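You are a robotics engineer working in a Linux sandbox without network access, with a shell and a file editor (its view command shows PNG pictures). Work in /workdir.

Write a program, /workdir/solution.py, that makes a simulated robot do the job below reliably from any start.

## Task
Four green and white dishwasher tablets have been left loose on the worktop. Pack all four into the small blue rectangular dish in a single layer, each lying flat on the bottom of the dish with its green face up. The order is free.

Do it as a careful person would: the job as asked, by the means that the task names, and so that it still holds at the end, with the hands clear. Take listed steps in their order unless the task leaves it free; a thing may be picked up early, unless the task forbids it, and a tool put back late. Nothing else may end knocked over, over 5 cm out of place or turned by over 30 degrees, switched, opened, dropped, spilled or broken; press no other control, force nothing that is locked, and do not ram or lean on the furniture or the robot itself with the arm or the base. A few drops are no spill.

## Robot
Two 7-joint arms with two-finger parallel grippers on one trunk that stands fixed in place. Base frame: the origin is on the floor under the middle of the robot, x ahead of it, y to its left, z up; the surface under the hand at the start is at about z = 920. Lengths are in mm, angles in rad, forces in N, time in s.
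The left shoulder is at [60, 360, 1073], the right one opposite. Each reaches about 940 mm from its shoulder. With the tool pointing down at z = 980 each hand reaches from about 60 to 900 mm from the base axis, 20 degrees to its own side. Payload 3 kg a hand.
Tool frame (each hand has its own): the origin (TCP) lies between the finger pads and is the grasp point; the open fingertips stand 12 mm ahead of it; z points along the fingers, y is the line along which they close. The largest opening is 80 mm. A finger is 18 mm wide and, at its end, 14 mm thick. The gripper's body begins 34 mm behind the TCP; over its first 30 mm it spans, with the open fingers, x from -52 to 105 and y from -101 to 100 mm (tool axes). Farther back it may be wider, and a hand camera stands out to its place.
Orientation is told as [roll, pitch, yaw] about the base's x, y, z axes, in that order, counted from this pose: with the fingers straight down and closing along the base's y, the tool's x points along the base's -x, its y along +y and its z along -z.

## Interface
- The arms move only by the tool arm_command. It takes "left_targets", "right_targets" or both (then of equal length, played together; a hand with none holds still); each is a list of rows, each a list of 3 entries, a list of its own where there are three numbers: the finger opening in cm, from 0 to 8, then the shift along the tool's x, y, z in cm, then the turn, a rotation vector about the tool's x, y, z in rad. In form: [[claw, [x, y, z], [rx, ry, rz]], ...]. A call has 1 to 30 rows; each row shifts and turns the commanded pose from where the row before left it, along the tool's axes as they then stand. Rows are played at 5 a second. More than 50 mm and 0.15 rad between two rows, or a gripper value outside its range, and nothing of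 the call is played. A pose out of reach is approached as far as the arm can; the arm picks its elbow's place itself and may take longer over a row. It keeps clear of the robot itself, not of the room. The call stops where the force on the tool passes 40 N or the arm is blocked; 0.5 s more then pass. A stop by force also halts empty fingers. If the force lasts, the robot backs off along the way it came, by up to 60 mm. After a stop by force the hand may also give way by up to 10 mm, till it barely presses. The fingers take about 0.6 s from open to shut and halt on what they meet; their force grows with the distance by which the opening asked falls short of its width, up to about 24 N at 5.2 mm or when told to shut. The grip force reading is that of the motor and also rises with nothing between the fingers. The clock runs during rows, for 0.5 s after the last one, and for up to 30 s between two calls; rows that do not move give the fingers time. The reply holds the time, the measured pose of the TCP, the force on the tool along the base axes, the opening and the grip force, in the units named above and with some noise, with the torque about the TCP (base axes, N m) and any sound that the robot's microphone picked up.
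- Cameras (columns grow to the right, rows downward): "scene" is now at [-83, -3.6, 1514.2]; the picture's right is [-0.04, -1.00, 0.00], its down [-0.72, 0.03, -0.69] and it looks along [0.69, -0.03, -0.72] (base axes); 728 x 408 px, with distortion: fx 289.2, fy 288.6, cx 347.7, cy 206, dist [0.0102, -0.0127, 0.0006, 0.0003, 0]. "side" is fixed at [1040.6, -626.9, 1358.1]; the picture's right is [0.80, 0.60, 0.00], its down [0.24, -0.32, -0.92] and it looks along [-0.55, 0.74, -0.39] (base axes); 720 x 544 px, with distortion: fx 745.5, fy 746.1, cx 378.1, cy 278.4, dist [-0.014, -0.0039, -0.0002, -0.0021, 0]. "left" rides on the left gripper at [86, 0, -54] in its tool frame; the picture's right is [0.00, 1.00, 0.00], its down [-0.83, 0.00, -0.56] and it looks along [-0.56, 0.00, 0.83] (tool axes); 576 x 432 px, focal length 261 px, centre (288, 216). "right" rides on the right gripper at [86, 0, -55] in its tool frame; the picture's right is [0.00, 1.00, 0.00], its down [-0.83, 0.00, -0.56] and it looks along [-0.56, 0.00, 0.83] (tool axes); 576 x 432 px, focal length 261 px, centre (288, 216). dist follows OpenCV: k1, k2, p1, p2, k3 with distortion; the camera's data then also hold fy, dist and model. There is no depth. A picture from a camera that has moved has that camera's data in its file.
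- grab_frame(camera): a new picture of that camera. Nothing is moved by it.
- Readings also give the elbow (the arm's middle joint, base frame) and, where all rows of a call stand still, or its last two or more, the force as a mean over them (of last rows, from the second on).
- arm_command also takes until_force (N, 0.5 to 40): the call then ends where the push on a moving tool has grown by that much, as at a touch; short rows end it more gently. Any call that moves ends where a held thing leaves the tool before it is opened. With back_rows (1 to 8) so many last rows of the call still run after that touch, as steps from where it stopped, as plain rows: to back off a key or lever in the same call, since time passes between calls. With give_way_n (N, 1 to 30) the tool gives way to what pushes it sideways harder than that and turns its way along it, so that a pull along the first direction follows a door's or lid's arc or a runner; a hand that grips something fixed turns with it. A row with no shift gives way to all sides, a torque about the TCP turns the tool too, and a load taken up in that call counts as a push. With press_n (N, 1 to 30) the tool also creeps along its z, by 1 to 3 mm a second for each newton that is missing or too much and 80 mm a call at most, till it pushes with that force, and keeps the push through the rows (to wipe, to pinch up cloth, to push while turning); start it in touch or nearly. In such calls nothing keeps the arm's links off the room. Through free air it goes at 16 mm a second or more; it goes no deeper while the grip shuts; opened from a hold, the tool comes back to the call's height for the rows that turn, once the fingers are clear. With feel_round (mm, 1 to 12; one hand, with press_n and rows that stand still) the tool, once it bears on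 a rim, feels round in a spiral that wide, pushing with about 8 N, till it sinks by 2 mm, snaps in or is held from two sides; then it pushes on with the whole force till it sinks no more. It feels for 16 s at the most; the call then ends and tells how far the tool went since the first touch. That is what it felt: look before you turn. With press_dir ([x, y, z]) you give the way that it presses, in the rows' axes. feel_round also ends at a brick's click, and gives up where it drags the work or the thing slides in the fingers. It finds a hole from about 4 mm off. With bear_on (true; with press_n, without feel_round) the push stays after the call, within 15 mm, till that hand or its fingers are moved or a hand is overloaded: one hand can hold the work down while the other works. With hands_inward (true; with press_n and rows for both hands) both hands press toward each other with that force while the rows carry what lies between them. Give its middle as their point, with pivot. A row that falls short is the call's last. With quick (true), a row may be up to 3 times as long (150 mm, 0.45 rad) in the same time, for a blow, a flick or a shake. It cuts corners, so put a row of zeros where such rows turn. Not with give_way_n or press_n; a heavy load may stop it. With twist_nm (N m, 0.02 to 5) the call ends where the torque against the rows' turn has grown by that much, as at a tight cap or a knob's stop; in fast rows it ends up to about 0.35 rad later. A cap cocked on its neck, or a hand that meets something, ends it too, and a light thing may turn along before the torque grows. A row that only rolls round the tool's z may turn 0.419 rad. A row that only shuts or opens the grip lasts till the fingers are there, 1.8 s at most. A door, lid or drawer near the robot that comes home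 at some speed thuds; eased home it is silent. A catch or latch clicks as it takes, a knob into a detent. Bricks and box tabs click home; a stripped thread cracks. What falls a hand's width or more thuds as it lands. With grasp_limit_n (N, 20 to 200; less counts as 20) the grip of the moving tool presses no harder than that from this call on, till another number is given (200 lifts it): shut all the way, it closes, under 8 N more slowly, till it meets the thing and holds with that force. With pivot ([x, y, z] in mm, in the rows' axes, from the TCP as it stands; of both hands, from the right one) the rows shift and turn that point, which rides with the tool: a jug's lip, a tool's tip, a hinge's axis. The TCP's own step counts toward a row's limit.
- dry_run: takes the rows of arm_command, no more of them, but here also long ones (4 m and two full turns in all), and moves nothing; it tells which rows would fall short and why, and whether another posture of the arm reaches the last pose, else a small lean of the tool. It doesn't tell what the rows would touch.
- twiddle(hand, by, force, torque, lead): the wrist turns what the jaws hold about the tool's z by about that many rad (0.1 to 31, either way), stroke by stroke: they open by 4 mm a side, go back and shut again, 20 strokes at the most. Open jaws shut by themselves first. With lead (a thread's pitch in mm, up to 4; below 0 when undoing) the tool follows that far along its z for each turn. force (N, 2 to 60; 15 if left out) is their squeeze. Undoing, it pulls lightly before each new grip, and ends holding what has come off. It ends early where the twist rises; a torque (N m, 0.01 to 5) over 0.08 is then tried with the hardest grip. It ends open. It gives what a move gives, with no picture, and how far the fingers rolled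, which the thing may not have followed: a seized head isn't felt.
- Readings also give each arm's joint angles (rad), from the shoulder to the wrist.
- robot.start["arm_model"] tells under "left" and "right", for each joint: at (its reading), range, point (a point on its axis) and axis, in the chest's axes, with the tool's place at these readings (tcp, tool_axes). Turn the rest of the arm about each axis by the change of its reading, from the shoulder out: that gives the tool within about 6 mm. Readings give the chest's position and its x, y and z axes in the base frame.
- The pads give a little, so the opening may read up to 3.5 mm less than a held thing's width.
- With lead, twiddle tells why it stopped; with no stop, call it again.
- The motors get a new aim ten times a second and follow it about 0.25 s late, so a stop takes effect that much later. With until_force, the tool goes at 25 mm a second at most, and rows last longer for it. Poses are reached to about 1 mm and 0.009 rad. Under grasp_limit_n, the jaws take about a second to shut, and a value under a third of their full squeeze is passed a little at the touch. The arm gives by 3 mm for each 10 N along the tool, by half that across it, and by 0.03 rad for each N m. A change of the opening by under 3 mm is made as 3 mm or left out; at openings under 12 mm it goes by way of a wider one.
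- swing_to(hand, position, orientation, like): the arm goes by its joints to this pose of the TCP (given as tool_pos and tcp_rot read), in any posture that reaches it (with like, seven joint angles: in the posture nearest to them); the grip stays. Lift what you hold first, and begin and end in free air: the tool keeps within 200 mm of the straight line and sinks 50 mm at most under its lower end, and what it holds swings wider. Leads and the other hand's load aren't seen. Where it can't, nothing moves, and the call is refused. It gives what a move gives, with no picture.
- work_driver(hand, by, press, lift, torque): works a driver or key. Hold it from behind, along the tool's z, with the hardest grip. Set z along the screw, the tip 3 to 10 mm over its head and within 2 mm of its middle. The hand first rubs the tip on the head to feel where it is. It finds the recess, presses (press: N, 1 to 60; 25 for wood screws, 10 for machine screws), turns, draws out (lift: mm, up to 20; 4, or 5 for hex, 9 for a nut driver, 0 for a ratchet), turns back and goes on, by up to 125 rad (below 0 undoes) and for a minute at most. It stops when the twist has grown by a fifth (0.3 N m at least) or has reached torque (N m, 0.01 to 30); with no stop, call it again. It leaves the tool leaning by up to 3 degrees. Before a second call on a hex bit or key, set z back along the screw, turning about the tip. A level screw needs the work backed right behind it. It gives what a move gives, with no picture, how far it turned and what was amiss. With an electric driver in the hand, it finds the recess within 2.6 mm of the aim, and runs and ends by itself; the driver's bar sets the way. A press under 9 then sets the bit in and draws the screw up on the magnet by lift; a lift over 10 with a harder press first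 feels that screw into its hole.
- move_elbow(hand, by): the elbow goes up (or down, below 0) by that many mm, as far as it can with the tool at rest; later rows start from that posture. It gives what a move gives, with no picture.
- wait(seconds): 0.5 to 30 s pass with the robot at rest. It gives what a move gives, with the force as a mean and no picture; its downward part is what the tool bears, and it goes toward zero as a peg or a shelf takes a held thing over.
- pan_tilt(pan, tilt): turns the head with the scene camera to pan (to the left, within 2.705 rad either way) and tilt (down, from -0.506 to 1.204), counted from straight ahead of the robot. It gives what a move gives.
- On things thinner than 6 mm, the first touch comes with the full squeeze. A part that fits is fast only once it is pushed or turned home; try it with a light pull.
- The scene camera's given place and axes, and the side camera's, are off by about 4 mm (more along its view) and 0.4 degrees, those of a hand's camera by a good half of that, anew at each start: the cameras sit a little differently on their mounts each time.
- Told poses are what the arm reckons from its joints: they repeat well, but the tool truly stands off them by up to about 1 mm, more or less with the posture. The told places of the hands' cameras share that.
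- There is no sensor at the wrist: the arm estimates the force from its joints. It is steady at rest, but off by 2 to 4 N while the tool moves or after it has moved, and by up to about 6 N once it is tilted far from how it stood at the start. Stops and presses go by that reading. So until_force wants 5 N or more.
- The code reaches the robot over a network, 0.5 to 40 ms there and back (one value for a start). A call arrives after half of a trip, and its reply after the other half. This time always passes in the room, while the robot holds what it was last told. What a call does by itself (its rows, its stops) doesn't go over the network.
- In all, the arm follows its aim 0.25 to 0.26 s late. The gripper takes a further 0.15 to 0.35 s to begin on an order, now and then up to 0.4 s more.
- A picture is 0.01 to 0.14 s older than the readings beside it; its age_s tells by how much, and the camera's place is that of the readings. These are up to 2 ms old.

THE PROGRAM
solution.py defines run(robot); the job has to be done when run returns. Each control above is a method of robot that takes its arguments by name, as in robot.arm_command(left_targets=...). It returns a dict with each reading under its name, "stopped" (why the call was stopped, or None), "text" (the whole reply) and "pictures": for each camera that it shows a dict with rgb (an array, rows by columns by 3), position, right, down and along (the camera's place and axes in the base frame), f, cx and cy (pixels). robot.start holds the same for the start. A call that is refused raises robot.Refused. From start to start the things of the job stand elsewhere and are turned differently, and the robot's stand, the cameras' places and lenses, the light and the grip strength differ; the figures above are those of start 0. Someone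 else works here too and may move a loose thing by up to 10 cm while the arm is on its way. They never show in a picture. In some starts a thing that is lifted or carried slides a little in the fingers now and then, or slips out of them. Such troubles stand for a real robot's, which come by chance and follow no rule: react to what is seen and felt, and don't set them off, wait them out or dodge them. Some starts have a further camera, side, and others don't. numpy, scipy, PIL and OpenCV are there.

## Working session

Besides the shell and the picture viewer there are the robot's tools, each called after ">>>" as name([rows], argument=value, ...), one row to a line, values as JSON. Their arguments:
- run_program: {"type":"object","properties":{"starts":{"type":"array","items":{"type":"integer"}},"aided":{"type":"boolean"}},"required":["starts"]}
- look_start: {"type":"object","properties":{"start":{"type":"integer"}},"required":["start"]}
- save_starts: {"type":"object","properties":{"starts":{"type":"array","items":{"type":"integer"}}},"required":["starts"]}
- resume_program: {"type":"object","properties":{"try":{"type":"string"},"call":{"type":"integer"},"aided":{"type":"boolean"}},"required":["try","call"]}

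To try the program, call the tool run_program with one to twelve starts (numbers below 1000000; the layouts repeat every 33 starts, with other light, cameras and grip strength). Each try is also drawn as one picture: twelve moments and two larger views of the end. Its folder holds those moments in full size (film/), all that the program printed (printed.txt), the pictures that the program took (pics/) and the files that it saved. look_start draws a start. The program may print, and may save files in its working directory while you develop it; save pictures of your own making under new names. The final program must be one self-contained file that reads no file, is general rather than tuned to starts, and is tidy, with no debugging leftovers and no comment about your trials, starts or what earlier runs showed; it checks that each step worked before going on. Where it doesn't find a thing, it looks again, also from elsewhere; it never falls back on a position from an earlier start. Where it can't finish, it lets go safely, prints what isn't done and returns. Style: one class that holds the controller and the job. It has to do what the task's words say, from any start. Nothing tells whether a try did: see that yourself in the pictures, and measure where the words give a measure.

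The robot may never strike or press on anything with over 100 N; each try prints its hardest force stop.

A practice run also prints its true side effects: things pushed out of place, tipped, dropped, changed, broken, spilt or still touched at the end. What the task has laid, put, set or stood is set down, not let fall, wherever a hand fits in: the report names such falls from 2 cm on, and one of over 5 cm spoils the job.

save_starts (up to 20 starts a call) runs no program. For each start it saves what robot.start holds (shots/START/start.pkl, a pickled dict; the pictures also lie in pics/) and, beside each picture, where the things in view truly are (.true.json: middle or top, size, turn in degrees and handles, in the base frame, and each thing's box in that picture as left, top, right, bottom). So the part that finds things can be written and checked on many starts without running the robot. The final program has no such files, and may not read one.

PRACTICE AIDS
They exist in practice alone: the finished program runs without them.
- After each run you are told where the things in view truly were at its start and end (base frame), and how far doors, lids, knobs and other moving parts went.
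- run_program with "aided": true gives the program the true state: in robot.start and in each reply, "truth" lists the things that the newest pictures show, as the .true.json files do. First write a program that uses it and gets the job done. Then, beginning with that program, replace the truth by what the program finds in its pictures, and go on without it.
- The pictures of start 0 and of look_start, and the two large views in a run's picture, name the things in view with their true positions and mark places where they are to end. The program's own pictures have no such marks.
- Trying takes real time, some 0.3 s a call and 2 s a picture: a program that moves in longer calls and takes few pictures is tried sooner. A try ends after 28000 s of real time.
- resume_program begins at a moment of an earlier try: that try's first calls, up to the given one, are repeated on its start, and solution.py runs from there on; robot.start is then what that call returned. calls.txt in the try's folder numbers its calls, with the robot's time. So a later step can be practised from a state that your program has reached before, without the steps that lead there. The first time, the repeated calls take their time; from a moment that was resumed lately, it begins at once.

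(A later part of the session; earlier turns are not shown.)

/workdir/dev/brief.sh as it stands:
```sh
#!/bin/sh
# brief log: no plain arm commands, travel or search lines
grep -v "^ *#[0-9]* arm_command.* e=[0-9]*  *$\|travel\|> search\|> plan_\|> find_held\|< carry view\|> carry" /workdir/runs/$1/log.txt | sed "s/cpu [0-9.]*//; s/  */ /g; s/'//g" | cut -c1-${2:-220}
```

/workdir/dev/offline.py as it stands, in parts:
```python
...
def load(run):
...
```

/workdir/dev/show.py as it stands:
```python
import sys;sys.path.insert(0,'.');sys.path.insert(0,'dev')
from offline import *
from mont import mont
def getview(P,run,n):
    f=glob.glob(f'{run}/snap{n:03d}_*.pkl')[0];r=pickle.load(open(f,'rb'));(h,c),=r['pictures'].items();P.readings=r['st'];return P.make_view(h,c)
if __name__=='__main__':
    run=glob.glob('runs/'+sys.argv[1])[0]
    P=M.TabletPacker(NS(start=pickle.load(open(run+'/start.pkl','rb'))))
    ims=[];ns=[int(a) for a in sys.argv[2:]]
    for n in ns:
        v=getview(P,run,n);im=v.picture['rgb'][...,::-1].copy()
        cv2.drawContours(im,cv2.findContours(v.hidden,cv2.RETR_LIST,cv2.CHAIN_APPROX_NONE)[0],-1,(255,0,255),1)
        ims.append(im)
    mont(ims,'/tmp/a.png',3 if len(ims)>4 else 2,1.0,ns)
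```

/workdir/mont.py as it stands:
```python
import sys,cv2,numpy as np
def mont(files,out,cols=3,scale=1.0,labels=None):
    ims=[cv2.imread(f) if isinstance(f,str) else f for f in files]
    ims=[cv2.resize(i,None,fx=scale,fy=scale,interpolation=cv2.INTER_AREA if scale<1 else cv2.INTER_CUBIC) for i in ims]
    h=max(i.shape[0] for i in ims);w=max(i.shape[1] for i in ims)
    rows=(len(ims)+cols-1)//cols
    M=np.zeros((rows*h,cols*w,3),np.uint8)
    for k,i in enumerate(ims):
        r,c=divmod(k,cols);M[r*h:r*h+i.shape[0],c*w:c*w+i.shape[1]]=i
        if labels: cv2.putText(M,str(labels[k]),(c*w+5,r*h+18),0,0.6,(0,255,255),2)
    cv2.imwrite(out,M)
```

```bash
cd /workdir; dev/brief.sh 008_start7 150 | grep -n "view 1[5-9]\|view 2[0-9]" | cut -c1-100 | head -5;  sed -n '/> pick/,/view 10/p' runs/008_start5/log.txt | head -24 | cut -c1-260; python3 - <<'EOF'
import pickle,glob
for n in (19,20,21,22,25):
    r=pickle.load(open(glob.glob(f'runs/008_start7/snap{n:03d}*')[0],'rb'));print(n,[(t['centre'],t['yaw']) for t in r['truth'] if t['name']=='tablet dish' and 'centre' in t])
EOF
python3 - <<'EOF'
import sys;sys.path.insert(0,'.');sys.path.insert(0,'dev')
from show import *
ims=[];lab=[]
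for run,ns in (('008_start7',(20,21,25,30)),('008_start5',(18,19,26,31)),('008_start6',(17,19,20,27))):
    for n in ns:
        ims.append(list(pickle.load(open(glob.glob(f'runs/{run}/snap{n:03d}*')[0],'rb'))['pictures'].values())[0]['rgb'][...,::-1]);lab.append(f'{run} {n}')
mont(ims,'/tmp/a.png',4,0.8,lab)
EOF
```

```text
32: view 15 left dish ([750.26 67.35 1.82], err[-0.7 0.3 0.4]) [] known 2 1 
35: view 16 left dish ([750.68 66.74 1.81], err[-0.3 -0.3 -0.4]) [([731.7 62.5 1.74], 924.0, err[-1.
40: view 17 left dish None [([521.67 -13.93 0.52], 920.0, err[ 0.7 -1.9 -0. ])] known 2 2 
43: view 19 left dish ([750.9 67.41 1.81], err[-0.1 0.4 -0.6]) [([767.22 78.55 0.25], 924.0, err[ 2.
46: view 20 left dish None [] known 1 3 
 > pick t=26.8 [{hand=left, pose=[579.68 158.   934.5   -1.59   0.  ], span=25.00, opening=39.00, cost=0.01}] 
   > travel t=26.8 [left, [579.68 158.   979.5   -1.59   0.  ]] {'opening': np.float64(39.0)}
     #15 arm_command l n=15 t=35.2 p=[579.9 158.  980.1] r=[-0.    0.   -1.59] F=[ 0.6 -1.  -0.9] w=39.1 e=1374  
   < travel True cpu 0.0
   view 7 left dish None [('[579.01 156.99   1.56]', 920.0, 'err[ 0.  -1.  -0.8]')] known 4 0  
   #17 arm_command l n=2 t=36.5 p=[579.1 156.8 978.9] r=[-0.   -0.01 -1.58] F=[ 1.1 -0.5 -1. ] w=39.1 e=1374  
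   #18 arm_command l n=10 t=39.0 p=[579.3 156.8 934.9] r=[-0.    0.   -1.58] F=[ 0.   0.1 -0.1] w=39.1 e=1363  
   #19 arm_command l n=1 t=40.2 p=[579.3 156.7 934.8] r=[-0.    0.   -1.58] F=[ 0.   0.1 -0.2] w=24.4 e=1363  
   > find_held t=40.2  
   < find_held [-2.32  2.   -0.02] cpu 0.0
 < pick True cpu 0.4
 > carry t=40.2 [[707.26  39.12 938.5   -0.77   0.  ]] 
   > travel t=40.2 [left, [707.26  39.12 972.5   -0.77   0.  ]] 
     #21 arm_command l n=15 t=42.3 p=[619.2  88.6 971.8] r=[-0.   0.  -1.1] F=[-1.1  0.3 -0.9] w=17.2 e=1344 STOP stopped in row 8 (left hand): the held thing left the tool; the commanded pose is now the measured one 
   < travel False cpu 0.0
   > lose_held t=42.3 [] 
     #22 arm_command l n=1 t=43.0 p=[619.   88.5 971.7] r=[-0.   0.  -1.1] F=[-0.6 -0.5 -0.5] w=50.4 e=1344  
     view 9 left dish None [('[603.47 115.07   1.92]', 920.0, 'err[0.5 0.1 0.9]')] known 4 0  
 > search t=43.0 [] 
 > plan_packing t=43.0  
 < plan_packing {cost=0.18, margin=5.80, slots=[[  8.    16.     0.    25.     8.5    0.  ]  [  6.   -22.     0.    35.     7.5    0.05]  [-34.     2.     1.22  25.     7.28   0.05]  [ 42.     0.     1.57  35.     5.8    0.03]]} cpu 0.9
 > plan_transfer t=43.0 [[ 8.  16.   0.  25.   8.5  0. ]] 
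 < plan_transfer [{hand=left, pose=[603.47 115.07 934.5   -1.22   0.  ], span=25.00, opening=39.00, cost=0.01}, [707.26  39.12 938.5   -0.77   0.  ]] cpu 0.1
 > pick t=43.0 [{hand=left, pose=[603.47 115.07 934.5   -1.22   0.  ], span=25.00, opening=39.00, cost=0.01}] 
19 [([751.0, 67.0, 934.0], 104.0)]
20 [([750.0, 67.0, 934.0], 103.0)]
21 [([750.0, 67.0, 934.0], 103.0)]
22 [([753.0, 62.0, 934.0], 105.0)]
25 [([755.0, 58.0, 934.0], 106.0)]
```

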